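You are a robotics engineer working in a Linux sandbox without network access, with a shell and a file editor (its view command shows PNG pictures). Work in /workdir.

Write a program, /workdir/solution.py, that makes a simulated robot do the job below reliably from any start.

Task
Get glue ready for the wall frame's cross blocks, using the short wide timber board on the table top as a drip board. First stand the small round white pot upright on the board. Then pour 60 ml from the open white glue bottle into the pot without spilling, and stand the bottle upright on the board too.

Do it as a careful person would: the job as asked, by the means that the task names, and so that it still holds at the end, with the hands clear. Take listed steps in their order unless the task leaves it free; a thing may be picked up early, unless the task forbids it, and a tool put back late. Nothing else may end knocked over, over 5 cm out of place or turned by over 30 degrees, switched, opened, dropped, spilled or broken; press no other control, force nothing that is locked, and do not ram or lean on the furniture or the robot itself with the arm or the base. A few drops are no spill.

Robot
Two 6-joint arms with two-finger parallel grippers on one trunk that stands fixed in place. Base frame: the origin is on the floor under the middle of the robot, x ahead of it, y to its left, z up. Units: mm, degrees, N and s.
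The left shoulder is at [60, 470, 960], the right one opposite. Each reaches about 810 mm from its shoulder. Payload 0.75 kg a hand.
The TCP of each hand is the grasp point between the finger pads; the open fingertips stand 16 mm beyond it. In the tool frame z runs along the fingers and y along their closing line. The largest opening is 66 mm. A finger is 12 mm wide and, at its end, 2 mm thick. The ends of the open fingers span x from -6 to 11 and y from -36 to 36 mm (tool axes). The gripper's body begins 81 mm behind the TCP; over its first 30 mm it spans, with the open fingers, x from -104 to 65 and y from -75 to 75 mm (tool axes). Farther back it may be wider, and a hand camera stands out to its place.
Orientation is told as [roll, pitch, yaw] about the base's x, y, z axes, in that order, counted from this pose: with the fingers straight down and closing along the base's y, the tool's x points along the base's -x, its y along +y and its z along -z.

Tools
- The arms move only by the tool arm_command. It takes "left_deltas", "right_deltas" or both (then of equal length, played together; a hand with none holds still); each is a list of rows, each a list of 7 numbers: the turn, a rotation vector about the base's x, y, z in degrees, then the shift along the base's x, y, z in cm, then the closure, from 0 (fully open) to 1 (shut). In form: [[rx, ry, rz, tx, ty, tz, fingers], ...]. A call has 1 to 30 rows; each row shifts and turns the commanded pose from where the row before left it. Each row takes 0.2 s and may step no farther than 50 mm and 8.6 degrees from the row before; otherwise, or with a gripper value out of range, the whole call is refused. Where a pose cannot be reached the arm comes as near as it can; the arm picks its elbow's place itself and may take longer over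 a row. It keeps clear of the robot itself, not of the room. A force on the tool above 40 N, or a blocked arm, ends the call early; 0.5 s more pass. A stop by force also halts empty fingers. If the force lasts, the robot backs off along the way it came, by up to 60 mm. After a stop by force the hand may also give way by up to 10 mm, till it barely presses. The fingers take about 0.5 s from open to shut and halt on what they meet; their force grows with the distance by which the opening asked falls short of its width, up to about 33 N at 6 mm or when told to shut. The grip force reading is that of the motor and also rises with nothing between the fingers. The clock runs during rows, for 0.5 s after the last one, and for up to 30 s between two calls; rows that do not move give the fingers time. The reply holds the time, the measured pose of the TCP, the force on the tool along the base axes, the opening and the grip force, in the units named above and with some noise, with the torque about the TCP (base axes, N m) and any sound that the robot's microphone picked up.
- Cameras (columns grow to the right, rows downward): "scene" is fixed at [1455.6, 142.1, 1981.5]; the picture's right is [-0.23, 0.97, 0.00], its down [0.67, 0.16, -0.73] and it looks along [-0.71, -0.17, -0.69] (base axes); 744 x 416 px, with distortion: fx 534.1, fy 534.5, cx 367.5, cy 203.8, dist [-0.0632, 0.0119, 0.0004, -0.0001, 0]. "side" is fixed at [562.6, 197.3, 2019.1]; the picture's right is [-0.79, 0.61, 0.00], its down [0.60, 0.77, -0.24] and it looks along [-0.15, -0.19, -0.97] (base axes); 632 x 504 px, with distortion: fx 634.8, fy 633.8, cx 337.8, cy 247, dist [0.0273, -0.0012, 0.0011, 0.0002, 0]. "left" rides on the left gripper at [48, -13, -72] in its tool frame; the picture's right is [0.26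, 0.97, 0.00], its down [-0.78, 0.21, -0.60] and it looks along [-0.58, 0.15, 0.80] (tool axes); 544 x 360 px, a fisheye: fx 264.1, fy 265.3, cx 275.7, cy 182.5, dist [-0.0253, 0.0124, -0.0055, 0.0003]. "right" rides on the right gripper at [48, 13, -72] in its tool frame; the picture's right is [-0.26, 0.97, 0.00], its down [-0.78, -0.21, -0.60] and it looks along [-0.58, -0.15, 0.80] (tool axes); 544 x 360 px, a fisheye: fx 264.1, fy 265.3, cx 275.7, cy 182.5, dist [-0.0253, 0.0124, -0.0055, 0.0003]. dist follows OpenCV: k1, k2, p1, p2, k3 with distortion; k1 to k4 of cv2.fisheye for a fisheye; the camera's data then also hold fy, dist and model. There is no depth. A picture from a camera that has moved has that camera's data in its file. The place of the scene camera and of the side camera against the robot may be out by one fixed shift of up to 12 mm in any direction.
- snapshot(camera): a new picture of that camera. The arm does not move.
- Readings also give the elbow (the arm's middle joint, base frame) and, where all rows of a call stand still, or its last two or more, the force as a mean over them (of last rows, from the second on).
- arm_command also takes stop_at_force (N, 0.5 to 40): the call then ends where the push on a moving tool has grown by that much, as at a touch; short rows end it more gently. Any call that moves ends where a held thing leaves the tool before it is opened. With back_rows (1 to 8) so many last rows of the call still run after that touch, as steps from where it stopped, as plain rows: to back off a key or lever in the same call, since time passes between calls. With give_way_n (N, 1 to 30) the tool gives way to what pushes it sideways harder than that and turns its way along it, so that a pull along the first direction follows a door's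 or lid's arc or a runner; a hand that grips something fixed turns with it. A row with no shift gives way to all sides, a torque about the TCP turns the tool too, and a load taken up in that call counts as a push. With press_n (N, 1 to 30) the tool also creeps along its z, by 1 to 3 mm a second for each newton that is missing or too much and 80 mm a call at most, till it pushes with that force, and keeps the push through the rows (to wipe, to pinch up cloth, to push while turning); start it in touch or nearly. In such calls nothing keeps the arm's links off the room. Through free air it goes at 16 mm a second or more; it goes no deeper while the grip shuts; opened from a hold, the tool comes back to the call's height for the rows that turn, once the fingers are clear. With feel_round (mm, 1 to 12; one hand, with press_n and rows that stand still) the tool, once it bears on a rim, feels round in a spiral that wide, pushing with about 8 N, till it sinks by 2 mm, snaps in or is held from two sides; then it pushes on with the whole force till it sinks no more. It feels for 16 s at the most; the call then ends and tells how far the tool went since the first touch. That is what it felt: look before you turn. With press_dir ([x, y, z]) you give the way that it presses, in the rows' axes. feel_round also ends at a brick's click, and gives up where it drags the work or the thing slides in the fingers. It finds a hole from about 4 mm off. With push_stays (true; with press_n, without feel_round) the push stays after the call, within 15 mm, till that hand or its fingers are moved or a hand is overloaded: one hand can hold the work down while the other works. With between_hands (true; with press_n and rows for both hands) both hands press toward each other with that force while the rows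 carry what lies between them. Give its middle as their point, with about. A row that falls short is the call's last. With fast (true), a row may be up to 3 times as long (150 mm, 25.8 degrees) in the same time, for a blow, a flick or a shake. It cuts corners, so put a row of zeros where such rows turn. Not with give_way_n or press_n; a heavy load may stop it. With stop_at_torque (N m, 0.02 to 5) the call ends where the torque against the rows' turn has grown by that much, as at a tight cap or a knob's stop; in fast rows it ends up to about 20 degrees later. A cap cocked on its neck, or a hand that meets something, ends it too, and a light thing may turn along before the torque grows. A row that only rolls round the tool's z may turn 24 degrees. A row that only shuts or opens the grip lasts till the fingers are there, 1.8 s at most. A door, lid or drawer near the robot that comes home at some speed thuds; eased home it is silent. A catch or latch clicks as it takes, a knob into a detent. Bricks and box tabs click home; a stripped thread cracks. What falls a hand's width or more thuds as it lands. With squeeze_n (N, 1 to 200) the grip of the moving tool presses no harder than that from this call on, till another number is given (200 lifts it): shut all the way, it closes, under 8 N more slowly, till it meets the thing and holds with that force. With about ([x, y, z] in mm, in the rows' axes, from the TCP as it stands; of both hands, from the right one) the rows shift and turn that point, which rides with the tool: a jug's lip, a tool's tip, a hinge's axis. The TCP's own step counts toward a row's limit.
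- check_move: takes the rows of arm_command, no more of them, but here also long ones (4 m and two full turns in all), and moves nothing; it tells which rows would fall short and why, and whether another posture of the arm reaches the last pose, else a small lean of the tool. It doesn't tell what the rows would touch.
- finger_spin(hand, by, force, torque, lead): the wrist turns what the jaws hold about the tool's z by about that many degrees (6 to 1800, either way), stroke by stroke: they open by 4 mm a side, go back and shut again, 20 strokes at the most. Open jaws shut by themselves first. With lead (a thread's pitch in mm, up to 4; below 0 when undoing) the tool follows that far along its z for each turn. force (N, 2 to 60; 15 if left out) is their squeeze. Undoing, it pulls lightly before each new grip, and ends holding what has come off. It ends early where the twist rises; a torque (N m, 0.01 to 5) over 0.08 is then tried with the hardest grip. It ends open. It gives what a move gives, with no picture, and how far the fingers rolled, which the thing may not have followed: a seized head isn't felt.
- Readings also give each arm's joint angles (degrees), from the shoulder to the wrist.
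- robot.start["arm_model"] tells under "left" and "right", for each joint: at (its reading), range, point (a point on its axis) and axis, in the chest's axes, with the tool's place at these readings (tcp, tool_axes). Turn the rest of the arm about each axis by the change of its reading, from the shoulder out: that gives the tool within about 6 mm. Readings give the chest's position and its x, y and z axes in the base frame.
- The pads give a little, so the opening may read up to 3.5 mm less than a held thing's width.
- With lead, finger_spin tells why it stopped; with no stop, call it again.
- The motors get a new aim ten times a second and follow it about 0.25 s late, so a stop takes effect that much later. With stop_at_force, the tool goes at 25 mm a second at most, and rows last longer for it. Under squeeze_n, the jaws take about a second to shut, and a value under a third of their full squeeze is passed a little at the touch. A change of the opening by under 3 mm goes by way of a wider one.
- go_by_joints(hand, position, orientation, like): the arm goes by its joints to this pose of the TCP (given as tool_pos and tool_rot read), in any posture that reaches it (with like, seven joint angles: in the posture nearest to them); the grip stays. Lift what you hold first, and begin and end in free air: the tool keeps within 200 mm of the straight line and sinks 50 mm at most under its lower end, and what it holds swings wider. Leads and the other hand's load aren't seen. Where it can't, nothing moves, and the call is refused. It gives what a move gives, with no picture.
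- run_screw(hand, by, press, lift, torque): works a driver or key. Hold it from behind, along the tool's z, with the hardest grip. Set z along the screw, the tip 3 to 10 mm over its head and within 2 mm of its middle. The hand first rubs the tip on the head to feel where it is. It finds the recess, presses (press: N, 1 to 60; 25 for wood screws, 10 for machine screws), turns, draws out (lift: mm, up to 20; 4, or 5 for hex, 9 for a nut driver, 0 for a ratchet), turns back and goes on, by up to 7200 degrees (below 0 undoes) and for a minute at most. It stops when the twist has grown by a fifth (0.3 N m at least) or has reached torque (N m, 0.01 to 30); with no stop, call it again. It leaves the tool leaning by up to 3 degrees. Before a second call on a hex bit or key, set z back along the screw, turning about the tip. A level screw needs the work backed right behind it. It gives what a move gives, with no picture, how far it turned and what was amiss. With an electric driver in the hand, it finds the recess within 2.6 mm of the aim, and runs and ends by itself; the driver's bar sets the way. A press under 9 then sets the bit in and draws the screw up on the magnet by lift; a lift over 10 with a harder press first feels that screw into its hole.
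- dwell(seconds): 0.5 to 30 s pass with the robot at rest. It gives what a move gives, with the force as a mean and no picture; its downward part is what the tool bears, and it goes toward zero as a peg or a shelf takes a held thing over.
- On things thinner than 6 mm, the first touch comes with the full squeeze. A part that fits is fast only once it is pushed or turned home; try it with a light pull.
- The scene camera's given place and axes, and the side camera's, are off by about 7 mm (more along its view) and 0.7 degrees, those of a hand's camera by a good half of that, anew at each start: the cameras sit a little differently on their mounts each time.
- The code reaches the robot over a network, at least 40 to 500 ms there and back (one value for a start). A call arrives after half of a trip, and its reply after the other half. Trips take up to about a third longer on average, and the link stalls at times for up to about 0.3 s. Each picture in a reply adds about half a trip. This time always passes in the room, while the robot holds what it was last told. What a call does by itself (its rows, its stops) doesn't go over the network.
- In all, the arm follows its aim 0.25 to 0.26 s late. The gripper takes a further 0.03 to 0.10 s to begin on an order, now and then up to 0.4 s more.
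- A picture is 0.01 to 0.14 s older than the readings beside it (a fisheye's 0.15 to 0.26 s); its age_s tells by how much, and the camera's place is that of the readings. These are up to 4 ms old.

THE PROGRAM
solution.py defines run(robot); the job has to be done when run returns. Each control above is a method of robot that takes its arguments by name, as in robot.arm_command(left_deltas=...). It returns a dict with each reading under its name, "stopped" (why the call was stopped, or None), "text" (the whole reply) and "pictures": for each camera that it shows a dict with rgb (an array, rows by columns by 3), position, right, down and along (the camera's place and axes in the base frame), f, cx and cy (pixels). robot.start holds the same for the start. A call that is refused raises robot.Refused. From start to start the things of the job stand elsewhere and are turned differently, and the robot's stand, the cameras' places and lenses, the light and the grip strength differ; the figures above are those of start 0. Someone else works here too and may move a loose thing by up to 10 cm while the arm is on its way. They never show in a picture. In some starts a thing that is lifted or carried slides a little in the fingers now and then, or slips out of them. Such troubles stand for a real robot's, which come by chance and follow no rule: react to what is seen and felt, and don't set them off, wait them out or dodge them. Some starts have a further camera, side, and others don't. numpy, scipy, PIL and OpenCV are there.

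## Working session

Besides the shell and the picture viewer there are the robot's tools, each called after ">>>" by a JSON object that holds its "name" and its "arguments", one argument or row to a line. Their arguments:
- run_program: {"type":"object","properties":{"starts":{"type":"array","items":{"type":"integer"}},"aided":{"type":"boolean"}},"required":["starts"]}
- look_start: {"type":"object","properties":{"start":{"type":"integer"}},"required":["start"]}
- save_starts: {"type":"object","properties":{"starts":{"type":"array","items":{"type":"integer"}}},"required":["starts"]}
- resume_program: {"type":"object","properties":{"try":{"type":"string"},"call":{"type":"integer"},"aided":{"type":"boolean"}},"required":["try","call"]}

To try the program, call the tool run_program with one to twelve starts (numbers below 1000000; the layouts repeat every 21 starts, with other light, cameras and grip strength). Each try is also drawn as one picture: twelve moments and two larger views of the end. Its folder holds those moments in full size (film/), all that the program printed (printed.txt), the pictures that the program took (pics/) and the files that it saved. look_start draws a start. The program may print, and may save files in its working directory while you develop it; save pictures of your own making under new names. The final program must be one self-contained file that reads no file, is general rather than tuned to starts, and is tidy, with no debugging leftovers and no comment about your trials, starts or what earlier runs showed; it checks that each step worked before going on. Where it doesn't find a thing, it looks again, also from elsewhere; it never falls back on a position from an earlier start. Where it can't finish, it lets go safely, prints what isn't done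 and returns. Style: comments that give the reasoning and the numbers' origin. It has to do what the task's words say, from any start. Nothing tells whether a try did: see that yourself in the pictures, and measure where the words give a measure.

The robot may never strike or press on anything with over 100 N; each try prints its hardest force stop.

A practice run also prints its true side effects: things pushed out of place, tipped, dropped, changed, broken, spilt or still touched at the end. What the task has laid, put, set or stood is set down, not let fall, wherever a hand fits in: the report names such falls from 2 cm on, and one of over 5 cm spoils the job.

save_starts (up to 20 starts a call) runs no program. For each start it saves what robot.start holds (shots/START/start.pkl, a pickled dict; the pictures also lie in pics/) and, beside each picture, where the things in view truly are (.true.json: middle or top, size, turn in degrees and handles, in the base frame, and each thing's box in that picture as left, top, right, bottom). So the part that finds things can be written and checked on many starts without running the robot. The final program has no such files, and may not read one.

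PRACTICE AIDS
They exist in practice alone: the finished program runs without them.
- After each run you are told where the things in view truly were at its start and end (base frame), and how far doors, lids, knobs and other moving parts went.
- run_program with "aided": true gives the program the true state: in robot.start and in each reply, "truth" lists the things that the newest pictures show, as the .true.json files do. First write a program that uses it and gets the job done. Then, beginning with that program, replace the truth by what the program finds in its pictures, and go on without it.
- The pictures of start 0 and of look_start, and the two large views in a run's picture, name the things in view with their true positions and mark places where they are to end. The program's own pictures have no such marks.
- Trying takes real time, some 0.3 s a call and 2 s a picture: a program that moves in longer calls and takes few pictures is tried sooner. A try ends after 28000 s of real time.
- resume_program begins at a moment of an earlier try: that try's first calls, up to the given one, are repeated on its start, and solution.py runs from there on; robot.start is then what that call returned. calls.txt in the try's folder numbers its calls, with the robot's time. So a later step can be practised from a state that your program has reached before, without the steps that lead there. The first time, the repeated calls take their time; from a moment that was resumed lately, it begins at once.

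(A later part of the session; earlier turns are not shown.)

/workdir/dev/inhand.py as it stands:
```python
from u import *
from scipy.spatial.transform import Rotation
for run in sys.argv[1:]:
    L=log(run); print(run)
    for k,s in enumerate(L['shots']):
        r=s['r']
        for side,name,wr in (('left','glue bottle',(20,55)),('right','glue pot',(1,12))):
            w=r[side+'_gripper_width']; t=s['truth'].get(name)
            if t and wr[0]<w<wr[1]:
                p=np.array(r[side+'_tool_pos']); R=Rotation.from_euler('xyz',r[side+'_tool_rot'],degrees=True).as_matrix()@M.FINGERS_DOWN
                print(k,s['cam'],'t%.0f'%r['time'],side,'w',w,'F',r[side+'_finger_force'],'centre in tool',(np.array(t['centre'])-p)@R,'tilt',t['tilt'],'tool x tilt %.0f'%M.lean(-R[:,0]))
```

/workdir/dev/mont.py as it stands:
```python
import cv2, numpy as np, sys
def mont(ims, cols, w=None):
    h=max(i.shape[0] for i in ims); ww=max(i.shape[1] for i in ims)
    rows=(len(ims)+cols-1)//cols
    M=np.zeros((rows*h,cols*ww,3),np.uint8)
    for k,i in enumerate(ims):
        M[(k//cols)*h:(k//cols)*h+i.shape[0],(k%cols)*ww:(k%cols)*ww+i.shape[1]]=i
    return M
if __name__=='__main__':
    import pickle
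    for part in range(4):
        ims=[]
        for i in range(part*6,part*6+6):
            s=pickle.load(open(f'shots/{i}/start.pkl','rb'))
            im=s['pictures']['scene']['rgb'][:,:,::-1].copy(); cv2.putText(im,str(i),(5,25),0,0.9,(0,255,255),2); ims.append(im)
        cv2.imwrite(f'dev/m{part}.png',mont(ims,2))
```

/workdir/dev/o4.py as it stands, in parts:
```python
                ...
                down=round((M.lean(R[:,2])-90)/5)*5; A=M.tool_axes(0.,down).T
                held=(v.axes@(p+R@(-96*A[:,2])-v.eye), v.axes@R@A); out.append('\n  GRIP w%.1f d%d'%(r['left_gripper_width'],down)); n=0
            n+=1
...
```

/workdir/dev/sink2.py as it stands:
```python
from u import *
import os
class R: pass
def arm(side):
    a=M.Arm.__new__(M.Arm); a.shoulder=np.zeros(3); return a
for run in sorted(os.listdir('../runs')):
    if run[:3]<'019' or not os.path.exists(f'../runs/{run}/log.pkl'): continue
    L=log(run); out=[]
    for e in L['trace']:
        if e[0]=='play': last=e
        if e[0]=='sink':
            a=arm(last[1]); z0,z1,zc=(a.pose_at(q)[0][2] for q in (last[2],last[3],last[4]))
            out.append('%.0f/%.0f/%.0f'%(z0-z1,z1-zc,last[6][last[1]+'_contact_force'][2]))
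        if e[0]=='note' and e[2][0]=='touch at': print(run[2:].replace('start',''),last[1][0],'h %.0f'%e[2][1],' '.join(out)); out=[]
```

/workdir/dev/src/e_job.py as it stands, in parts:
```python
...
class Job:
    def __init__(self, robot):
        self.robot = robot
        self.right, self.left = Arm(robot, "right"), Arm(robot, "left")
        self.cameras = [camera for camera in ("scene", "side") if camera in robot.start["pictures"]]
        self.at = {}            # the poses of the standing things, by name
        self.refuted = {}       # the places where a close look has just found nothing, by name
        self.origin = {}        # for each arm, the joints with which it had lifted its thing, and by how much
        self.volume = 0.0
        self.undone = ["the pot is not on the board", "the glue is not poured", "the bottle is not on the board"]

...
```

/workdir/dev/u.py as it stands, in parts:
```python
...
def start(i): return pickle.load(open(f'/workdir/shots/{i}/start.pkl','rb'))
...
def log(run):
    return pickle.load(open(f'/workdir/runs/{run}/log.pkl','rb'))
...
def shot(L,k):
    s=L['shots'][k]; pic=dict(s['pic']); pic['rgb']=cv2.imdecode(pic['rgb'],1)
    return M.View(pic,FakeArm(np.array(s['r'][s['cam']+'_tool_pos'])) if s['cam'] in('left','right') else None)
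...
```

```bash
cd /workdir/dev; python3 sink2.py | grep "^5_"; for s in 11 15 1 3 10 6; do echo == $s; grep -h "TROUBLE\|STOP\|miss\|TEXT\|FAKED\|width\|STANDS\|ML\|refused\|plan" ../runs/025_start$s/notes.txt | cut -c1-150;  grep ranged ../runs/025_start$s/notes.txt | awk '{printf "%s ", $3}'; echo; grep collar ../runs/025_start$s/notes.txt | awk '{printf "%s%s/%s ", $1,$3,$5}'; echo; done; python3 inhand.py 025_start10 | grep "left w" | cut -c1-90 | head -40
```

```text
5_1 r h -1 10/-7/6 6/-7/6 5/-13/7 3/-4/1 0/0/7 0/5/10 0/9/11
5_1 l h 2 11/-9/4 7/-16/-2 4/-8/4 7/-10/3 0/-2/7 0/3/7 -0/8/8
5_10 r h 3 6/-36/5 1/-31/5 0/-23/8 1/-3/5 -0/-1/5 1/3/9 1/6/13
5_10 l h 8 5/-5/5 8/-7/5 6/-6/4 8/-6/4 7/-5/5 8/-6/4 5/-7/3 10/-7/4 3/-1/7 0/5/10 0/8/10
5_10 l h 1 7/-8/5 6/-10/4 4/-12/3 5/-7/4 0/-2/6 0/3/6 -0/8/8
5_11 r h -7 7/-7/2 4/-12/5 7/-21/3 5/-18/5 2/-0/12 1/5/8 -0/6/7
5_11 l h -2 8/-5/4 5/-5/3 4/-4/4 6/-5/4 3/-2/5 1/3/7 0/2/5 -0/13/12
5_15 r h 1 9/-13/5 6/-6/4 8/-3/1 2/5/16 0/10/17
5_15 l h -0 14/-11/4 7/-12/4 7/-11/2 -0/-2/5 -0/3/6 1/7/7
5_3 r h -1 6/-24/4 3/-11/4 3/-7/4 7/-7/6 5/-5/10 1/0/14 0/6/15 -0/5/4 1/11/9
5_3 l h 3 5/-11/2 5/-15/0 7/-10/2 5/-8/5 0/-3/6 -0/3/5 0/6/7
5_6 r h -6 11/0/6 7/-1/6 7/-0/6 7/-0/5 2/5/12 0/9/15 0/14/21
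5_6 l h -4 6/-13/2 9/-14/4 2/-15/2 3/-13/2 0/-0/6 -0/5/5 0/10/7
== 11
[32] plan pot 55 -1 22.4
[49] width 3.2
[73] STANDS pot spare 29.71 true margin 65.93
[86] plan bottle [  0.2 -33.6  20. ]
[113] width 41.2
[165] ML 8.38 depth 85.71 mouth [ 3.3 -9.1  0. ]
[173] ML 37.23 depth 88.01 mouth [ 2.3 -8.8  0. ]
[180] ML 45.65 depth 88.37 mouth [ 2.2 -8.8  0. ]
[186] ML 53.43 depth 89.34 mouth [ 1.9 -8.9  0. ]
[193] ML 59.12 depth 89.67 mouth [ 2.1 -9.4  0. ]
[225] STANDS bottle spare 32.25 true margin 64.08
6.28 5.27 6.25 7.52 6.45 
[113]1.0/0.8 [115]0.0/0.8 [128]0.0/0.8 [135]0.0/0.81 [142]0.0/0.63 [145]0.0/0.74 [149]0.0/0.8 [151]0.0/0.8 [154]0.0/0.79 [156]0.0/0.79 [158]0.0/0.78 [160]0.0/0.78 [162]0.0/0.77 [165]0.0/0.79 [173]0.0/0.79 [180]0.0/0.79 [186]0.0/0.78 [193]0.0/0.78 [206]-1.0/0.81 [211]-1.0/0.8 
== 15
[40] plan pot 55 -1 3.4
[61] width 4.6
[82] STANDS pot spare 22.81 true margin 57.25
[99] plan bottle [ 11.6 347.4   5. ]
[129] width 40.0
[186] ML 25.07 depth 87.06 mouth [ 2.6 -0.8  0. ]
[195] ML 42.93 depth 88.58 mouth [ 2.3 -1.2  0. ]
[202] ML 60.96 depth 89.18 mouth [ 2.9 -1.3  0. ]
[246] STANDS bottle spare 5.12 true margin 34.14
18.48 17.72 9.46 10.67 11.49 9.8 
[129]-5.0/0.42 [131]-5.0/0.42 [145]-5.0/0.43 [151]-5.0/0.41 [158]-5.0/0.45 [164]-6.0/0.4 [168]-5.0/0.41 [172]-5.0/0.45 [174]-5.0/0.44 [177]-5.0/0.45 [180]-5.0/0.46 [182]-5.0/0.46 [186]-5.0/0.44 [195]-5.0/0.43 [202]-5.0/0.43 [219]-5.0/0.4 [228]-5.0/0.41 [231]-5.0/0.41 
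== 1
[35] plan pot 55 1 16.53
[59] width 5.4
[85] STANDS pot spare 32.99 true margin 69.48
[107] plan bottle [  3.3 261.9  15. ]
[141] width 42.7
[204] ML 17.51 depth 94.14 mouth [ 2.5 -5.8  0. ]
[212] ML 43.12 depth 96.44 mouth [-0.7 -4.7  0. ]
[219] ML 47.91 depth 96.55 mouth [-0.2 -3.2  0. ]
[227] ML 55.64 depth 97.57 mouth [-1.2 -4.5  0. ]
[235] ML 58.63 depth 97.63 mouth [-0.7 -3.   0. ]
[274] STANDS bottle spare 18.48 true margin 48.1
11.48 10.77 12.28 11.16 11.2 12.13 
[141]0.0/0.82 [144]0.0/0.82 [158]0.0/0.82 [167]0.0/0.81 [173]0.0/0.74 [176]0.0/0.74 [180]1.0/0.78 [182]1.0/0.78 [186]-5.0/0.75 [188]-6.0/0.76 [191]-6.0/0.75 [193]-6.0/0.76 [195]-6.0/0.74 [198]-6.0/0.73 [200]-6.0/0.71 [204]-6.0/0.76 [212]-9.0/0.74 [219]-9.0/0.75 [227]-10.0/0.74 [235]-10.0/0.74 [250]-18.0/0.5 [257]-18.0/0.49 [260]-18.0/0.49 
== 3
[37] plan pot 55 -1 16.64
[58] width 4.7
[88] STANDS pot spare 26.19 true margin 60.18
[94] plan bottle [  2.7 333.1  10. ]
[132] width 40.4
[196] ML 13.24 depth 92.9 mouth [7.1 2.6 0. ]
[205] ML 35.8 depth 95.2 mouth [6.2 2.8 0. ]
[213] ML 42.19 depth 96.06 mouth [5.2 2.8 0. ]
[222] ML 59.07 depth 97.42 mouth [4.3 0.3 0. ]
[266] STANDS bottle spare 20.66 true margin 48.7
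16.27 13.65 12.84 13.01 10.94 
[132]-1.0/0.75 [135]0.0/0.75 [149]0.0/0.76 [158]0.0/0.75 [165]1.0/0.74 [168]1.0/0.73 [174]1.0/0.75 [177]1.0/0.74 [182]1.0/0.73 [185]1.0/0.73 [188]1.0/0.72 [191]1.0/0.71 [196]1.0/0.74 [205]1.0/0.73 [213]1.0/0.73 [222]1.0/0.72 [235]0.0/0.75 [245]0.0/0.77 [250]0.0/0.77 
== 10
[37] plan pot 55 1 22.84
[54] width 5.5
[79] STANDS pot spare 6.89 true margin 42.35
[98] plan bottle [ 1.3 27.5 20. ]
[131] width 39.1
[184] ML 13.72 depth 93.82 mouth [ 4.  -6.9  0. ]
[191] ML 40.84 depth 96.12 mouth [ 4.2 -7.5  0. ]
[198] ML 45.65 depth 96.31 mouth [ 4.1 -6.8  0. ]
[204] ML 55.74 depth 97.51 mouth [ 3.  -6.5  0. ]
[211] ML 56.65 depth 97.41 mouth [ 3.4 -6.2  0. ]
[226] TROUBLE the bottle has slid in the fingers
[276] STANDS pot spare 6.66 true margin 42.35
[299] plan bottle [ 1.  27.7 20. ]
[328] width 38.8
[372] STANDS bottle spare 23.2 true margin 57.21
13.09 10.17 7.91 12.73 13.99 12.95 12.3 
[131]0.0/0.8 [133]-6.0/0.68 [148]-6.0/0.68 [151]-7.0/0.68 [158]-6.0/0.6 [160]-6.0/0.63 [163]-6.0/0.64 [166]-6.0/0.63 [168]-6.0/0.64 [170]-6.0/0.63 [172]-6.0/0.64 [174]-6.0/0.63 [176]-7.0/0.63 [178]-7.0/0.63 [179]-7.0/0.64 [181]-6.0/0.63 [184]-7.0/0.63 [191]-7.0/0.63 [198]-7.0/0.63 [204]-7.0/0.62 [211]-7.0/0.62 [217]-16.0/0.23 [328]0.0/0.81 [330]0.0/0.82 [347]0.0/0.82 [356]0.0/0.82 [358]0.0/0.82 
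== 6
[31] plan pot 65 -1 7.74
[49] width 3.4
[70] STANDS pot spare 10.63 true margin 45.95
[74] plan bottle [ 14.  312.5   5. ]
[98] width 41.7
[146] ML 12.16 depth 85.43 mouth [ 3.7 -2.   0. ]
[154] ML 33.74 depth 87.73 mouth [ 3.5 -2.5  0. ]
[161] ML 44.34 depth 88.81 mouth [ 3.5 -2.8  0. ]
[167] ML 57.91 depth 89.74 mouth [ 3.5 -2.8  0. ]
[174] ML 59.99 depth 89.17 mouth [ 3.9 -2.8  0. ]
[210] STANDS bottle spare 13.56 true margin 47.4
5.94 9.53 9.68 6.5 
[98]-3.0/0.64 [101]0.0/0.66 [111]0.0/0.66 [119]0.0/0.65 [125]1.0/0.51 [128]0.0/0.57 [131]2.0/0.55 [133]0.0/0.56 [137]2.0/0.55 [139]2.0/0.55 [141]1.0/0.56 [143]1.0/0.58 [146]2.0/0.55 [154]2.0/0.55 [161]2.0/0.55 [167]2.0/0.55 [174]2.0/0.55 [185]0.0/0.64 [194]0.0/0.67 
20 left t131 left w 39.1 F 25.2 centre in tool [ 18.7  -6.2 -18.9] tilt 0 tool x tilt 19
21 left t133 left w 38.3 F 24.4 centre in tool [ 18.2  -6.  -21.3] tilt 3 tool x tilt 20
22 right t144 left w 38.3 F 24.9 centre in tool [ 19.1  -5.9 -21.4] tilt 3 tool x tilt 19
23 right t148 left w 38.3 F 25.1 centre in tool [ 18.7  -5.9 -21.8] tilt 3 tool x tilt 19
24 left t148 left w 38.3 F 25.1 centre in tool [ 18.7  -5.9 -21.8] tilt 3 tool x tilt 19
25 left t151 left w 38.3 F 25.2 centre in tool [ 19.  -11.3 -20.6] tilt 5 tool x tilt 20
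26 left t158 left w 38.3 F 24.7 centre in tool [  7.5  -5.7 -19.6] tilt 61 tool x tilt 65
27 right t158 left w 38.3 F 24.7 centre in tool [  7.5  -5.7 -19.6] tilt 61 tool x tilt 65
28 left t160 left w 38.3 F 25.4 centre in tool [  7.4  -5.1 -20.2] tilt 61 tool x tilt 65
29 right t160 left w 38.3 F 25.4 centre in tool [  6.5  -5.5 -20.1] tilt 61 tool x tilt 65
30 left t163 left w 38.3 F 25.0 centre in tool [  5.7  -4.  -18.7] tilt 60 tool x tilt 66
31 right t163 left w 38.3 F 25.0 centre in tool [  5.7  -4.  -18.7] tilt 60 tool x tilt 66
32 left t166 left w 38.3 F 25.1 centre in tool [  5.6  -2.7 -18.3] tilt 65 tool x tilt 71
33 right t166 left w 38.3 F 25.1 centre in tool [  5.6  -2.7 -18.3] tilt 65 tool x tilt 71
34 left t168 left w 38.3 F 25.4 centre in tool [  5.4  -1.1 -18.2] tilt 70 tool x tilt 76
35 right t168 left w 38.3 F 25.4 centre in tool [  5.6  -1.9 -17.8] tilt 70 tool x tilt 76
36 left t170 left w 38.3 F 24.4 centre in tool [  4.7   0.  -18.7] tilt 75 tool x tilt 81
37 right t170 left w 38.3 F 24.4 centre in tool [  4.7   0.  -18.7] tilt 75 tool x tilt 81
38 left t172 left w 38.3 F 25.1 centre in tool [  4.2  -0.4 -18.1] tilt 77 tool x tilt 84
39 right t172 left w 38.3 F 25.1 centre in tool [  4.2  -0.4 -18.1] tilt 77 tool x tilt 84
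40 left t174 left w 38.3 F 24.9 centre in tool [  5.4   0.8 -18.4] tilt 79 tool x tilt 85
41 right t174 left w 38.3 F 24.9 centre in tool [  5.4   0.8 -18.4] tilt 79 tool x tilt 85
42 left t176 left w 38.3 F 25.5 centre in tool [  5.3   1.2 -18.9] tilt 81 tool x tilt 87
43 right t176 left w 38.3 F 25.5 centre in tool [  5.3   1.2 -18.9] tilt 81 tool x tilt 87
44 left t178 left w 38.3 F 25.1 centre in tool [  4.8   1.9 -18.7] tilt 83 tool x tilt 90
45 right t178 left w 38.3 F 25.1 centre in tool [  4.8   1.9 -18.7] tilt 83 tool x tilt 90
46 left t179 left w 38.3 F 24.9 centre in tool [  5.    2.2 -19.3] tilt 84 tool x tilt 91
47 right t179 left w 38.3 F 24.9 centre in tool [  5.    2.2 -19.3] tilt 84 tool x tilt 91
48 left t181 left w 38.3 F 25.2 centre in tool [  5.    2.3 -18.9] tilt 86 tool x tilt 93
49 right t181 left w 38.3 F 25.2 centre in tool [  5.    2.3 -18.9] tilt 86 tool x tilt 93
50 left t184 left w 38.3 F 24.4 centre in tool [  5.1   1.2 -18.7] tilt 79 tool x tilt 86
51 right t184 left w 38.3 F 24.4 centre in tool [  5.1   1.2 -18.7] tilt 79 tool x tilt 86
52 left t191 left w 38.3 F 24.8 centre in tool [  4.8   1.2 -19.1] tilt 81 tool x tilt 88
53 right t191 left w 38.3 F 24.8 centre in tool [  4.8   1.2 -19.1] tilt 81 tool x tilt 88
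54 left t198 left w 38.3 F 25.5 centre in tool [  5.4   1.9 -19. ] tilt 81 tool x tilt 88
55 right t198 left w 38.3 F 25.5 centre in tool [  5.4   1.9 -19. ] tilt 81 tool x tilt 88
56 left t204 left w 38.3 F 24.8 centre in tool [  5.1   2.  -18.2] tilt 82 tool x tilt 89
57 right t204 left w 38.3 F 24.8 centre in tool [  5.1   2.  -18.2] tilt 82 tool x tilt 89
58 left t211 left w 38.3 F 25.2 centre in tool [  5.6   2.  -18.9] tilt 82 tool x tilt 89
59 right t211 left w 38.3 F 25.2 centre in tool [  5.6   2.  -18.9] tilt 82 tool x tilt 89
```

```bash
cd /workdir/dev; python3 inhand.py 025_start1 | grep "left t.* left w" | cut -c1-90; python3 - <<'E'
from u import *
ims=[]
for run,n in (('025_start1',(0,3,7,8,16,20)),('025_start10',(0,1,3,10,20,21))):
    L=log(run); ks=[e[1]-1 for e in L['trace'] if e[0]=='note' and e[2][0]=='collar']
    for i in n:
        k=ks[i]; im=shot(L,k).lens['rgb'][:,:,::-1].copy(); cv2.putText(im,'%s %d t%.0f w%.1f'%(run,k,L['shots'][k]['r']['time'],L['shots'][k]['r']['left_gripper_width']),(3,14),0,0.5,(0,255,255),1); ims.append(im)
cv2.imwrite('v.png',mont(ims,3))
E
```

```text
18 left t141 left w 42.7 F 32.8 centre in tool [  9.    2.1 -10.4] tilt 0 tool x tilt 19
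19 left t144 left w 42.3 F 33.5 centre in tool [  8.5   1.5 -10.2] tilt 0 tool x tilt 20
22 left t158 left w 42.3 F 32.5 centre in tool [  7.9   1.7 -10.9] tilt 0 tool x tilt 20
23 left t167 left w 42.5 F 32.8 centre in tool [18.   8.8 -0.7] tilt 4 tool x tilt 15
24 left t173 left w 42.5 F 32.8 centre in tool [23.7  1.2 -0.6] tilt 56 tool x tilt 63
26 left t176 left w 42.5 F 32.5 centre in tool [22.6  1.3  0.4] tilt 57 tool x tilt 63
28 left t180 left w 42.5 F 32.9 centre in tool [23.3  0.8  0.1] tilt 63 tool x tilt 69
30 left t182 left w 42.5 F 33.0 centre in tool [23.4 -0.  -0.1] tilt 69 tool x tilt 75
32 left t186 left w 41.5 F 29.4 centre in tool [24.2 -2.3 -2.4] tilt 73 tool x tilt 80
34 left t188 left w 41.5 F 28.4 centre in tool [24.  -1.7 -1.7] tilt 75 tool x tilt 82
36 left t191 left w 41.5 F 28.9 centre in tool [24.  -2.1 -2.1] tilt 78 tool x tilt 85
38 left t193 left w 41.5 F 28.8 centre in tool [23.2 -2.3 -1.7] tilt 79 tool x tilt 87
40 left t195 left w 41.5 F 28.6 centre in tool [24.1 -3.  -1.9] tilt 81 tool x tilt 89
42 left t198 left w 41.5 F 29.0 centre in tool [23.7 -2.7 -2.2] tilt 84 tool x tilt 92
44 left t200 left w 41.5 F 28.9 centre in tool [23.4 -2.9 -1.3] tilt 86 tool x tilt 94
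46 left t204 left w 41.4 F 28.4 centre in tool [23.6 -1.6 -1.8] tilt 78 tool x tilt 85
48 left t212 left w 40.4 F 32.5 centre in tool [24.3 -2.3 -3.4] tilt 80 tool x tilt 88
50 left t219 left w 40.1 F 32.1 centre in tool [24.  -2.6 -3.4] tilt 79 tool x tilt 87
52 left t227 left w 40.1 F 31.3 centre in tool [24.6 -2.9 -3.3] tilt 81 tool x tilt 89
54 left t235 left w 40.0 F 31.3 centre in tool [24.3 -3.2 -3.5] tilt 81 tool x tilt 88
58 left t250 left w 38.8 F 28.0 centre in tool [19.4  6.2 -7.6] tilt 5 tool x tilt 15
59 left t257 left w 38.8 F 28.5 centre in tool [21.5  5.  -7.2] tilt 7 tool x tilt 19
61 left t260 left w 38.8 F 28.1 centre in tool [21.4  5.8 -8.5] tilt 3 tool x tilt 20
```

View /workdir/dev/v.png

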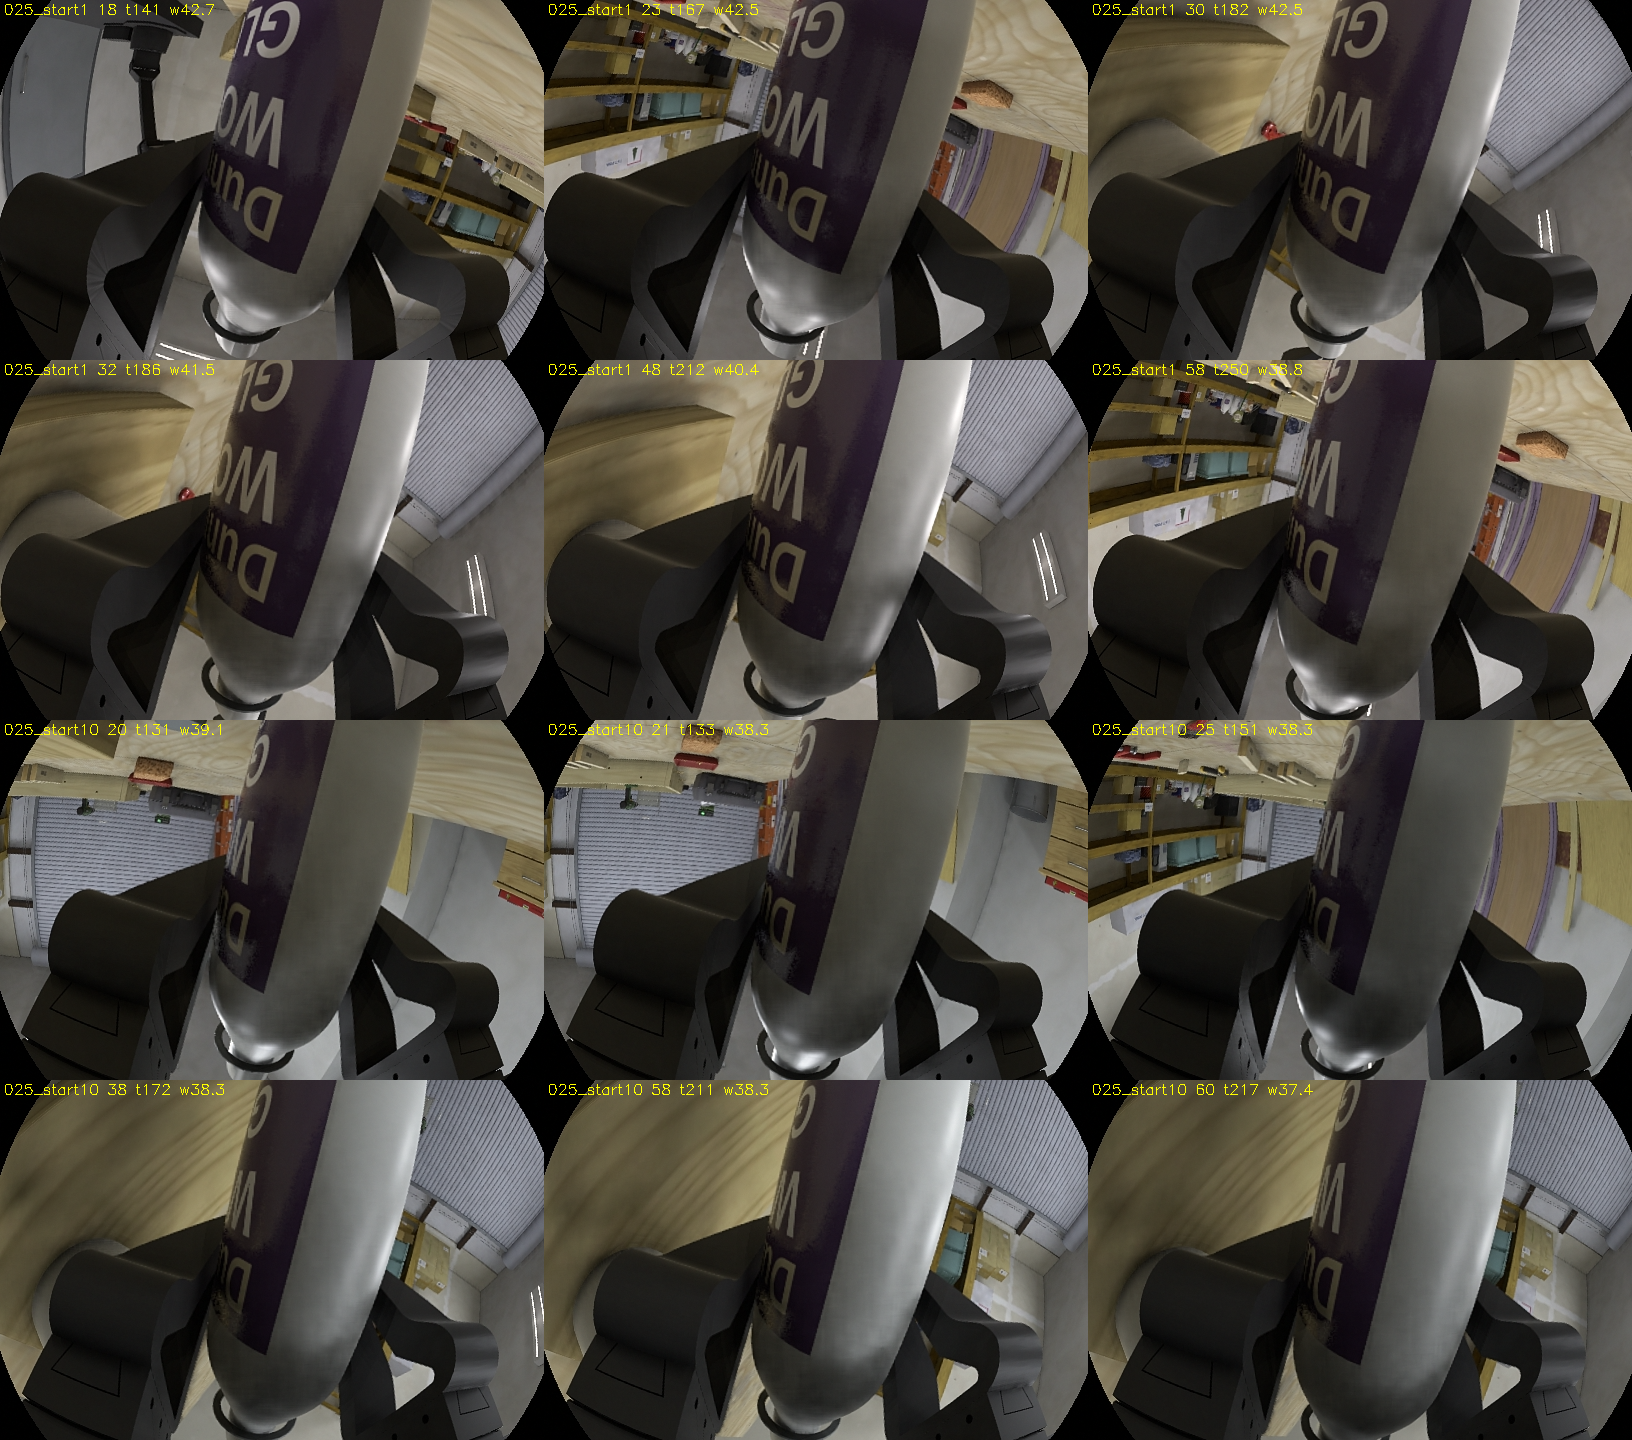

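```bash
cd /workdir/dev; cat > f1.py <<'E'
from u import *
ims=[]
for i in (0,1,10,11,15,6):
    s=start(i)
    for c in ('left','right'):
        im=s['pictures'][c]['rgb'][:,:,::-1].copy(); cv2.putText(im,'%d %s'%(i,c),(3,14),0,0.5,(0,255,255),1); ims.append(im)
cv2.imwrite('v.png',mont(ims,3))
E
python3 f1.py
```

```text
(no output)
```

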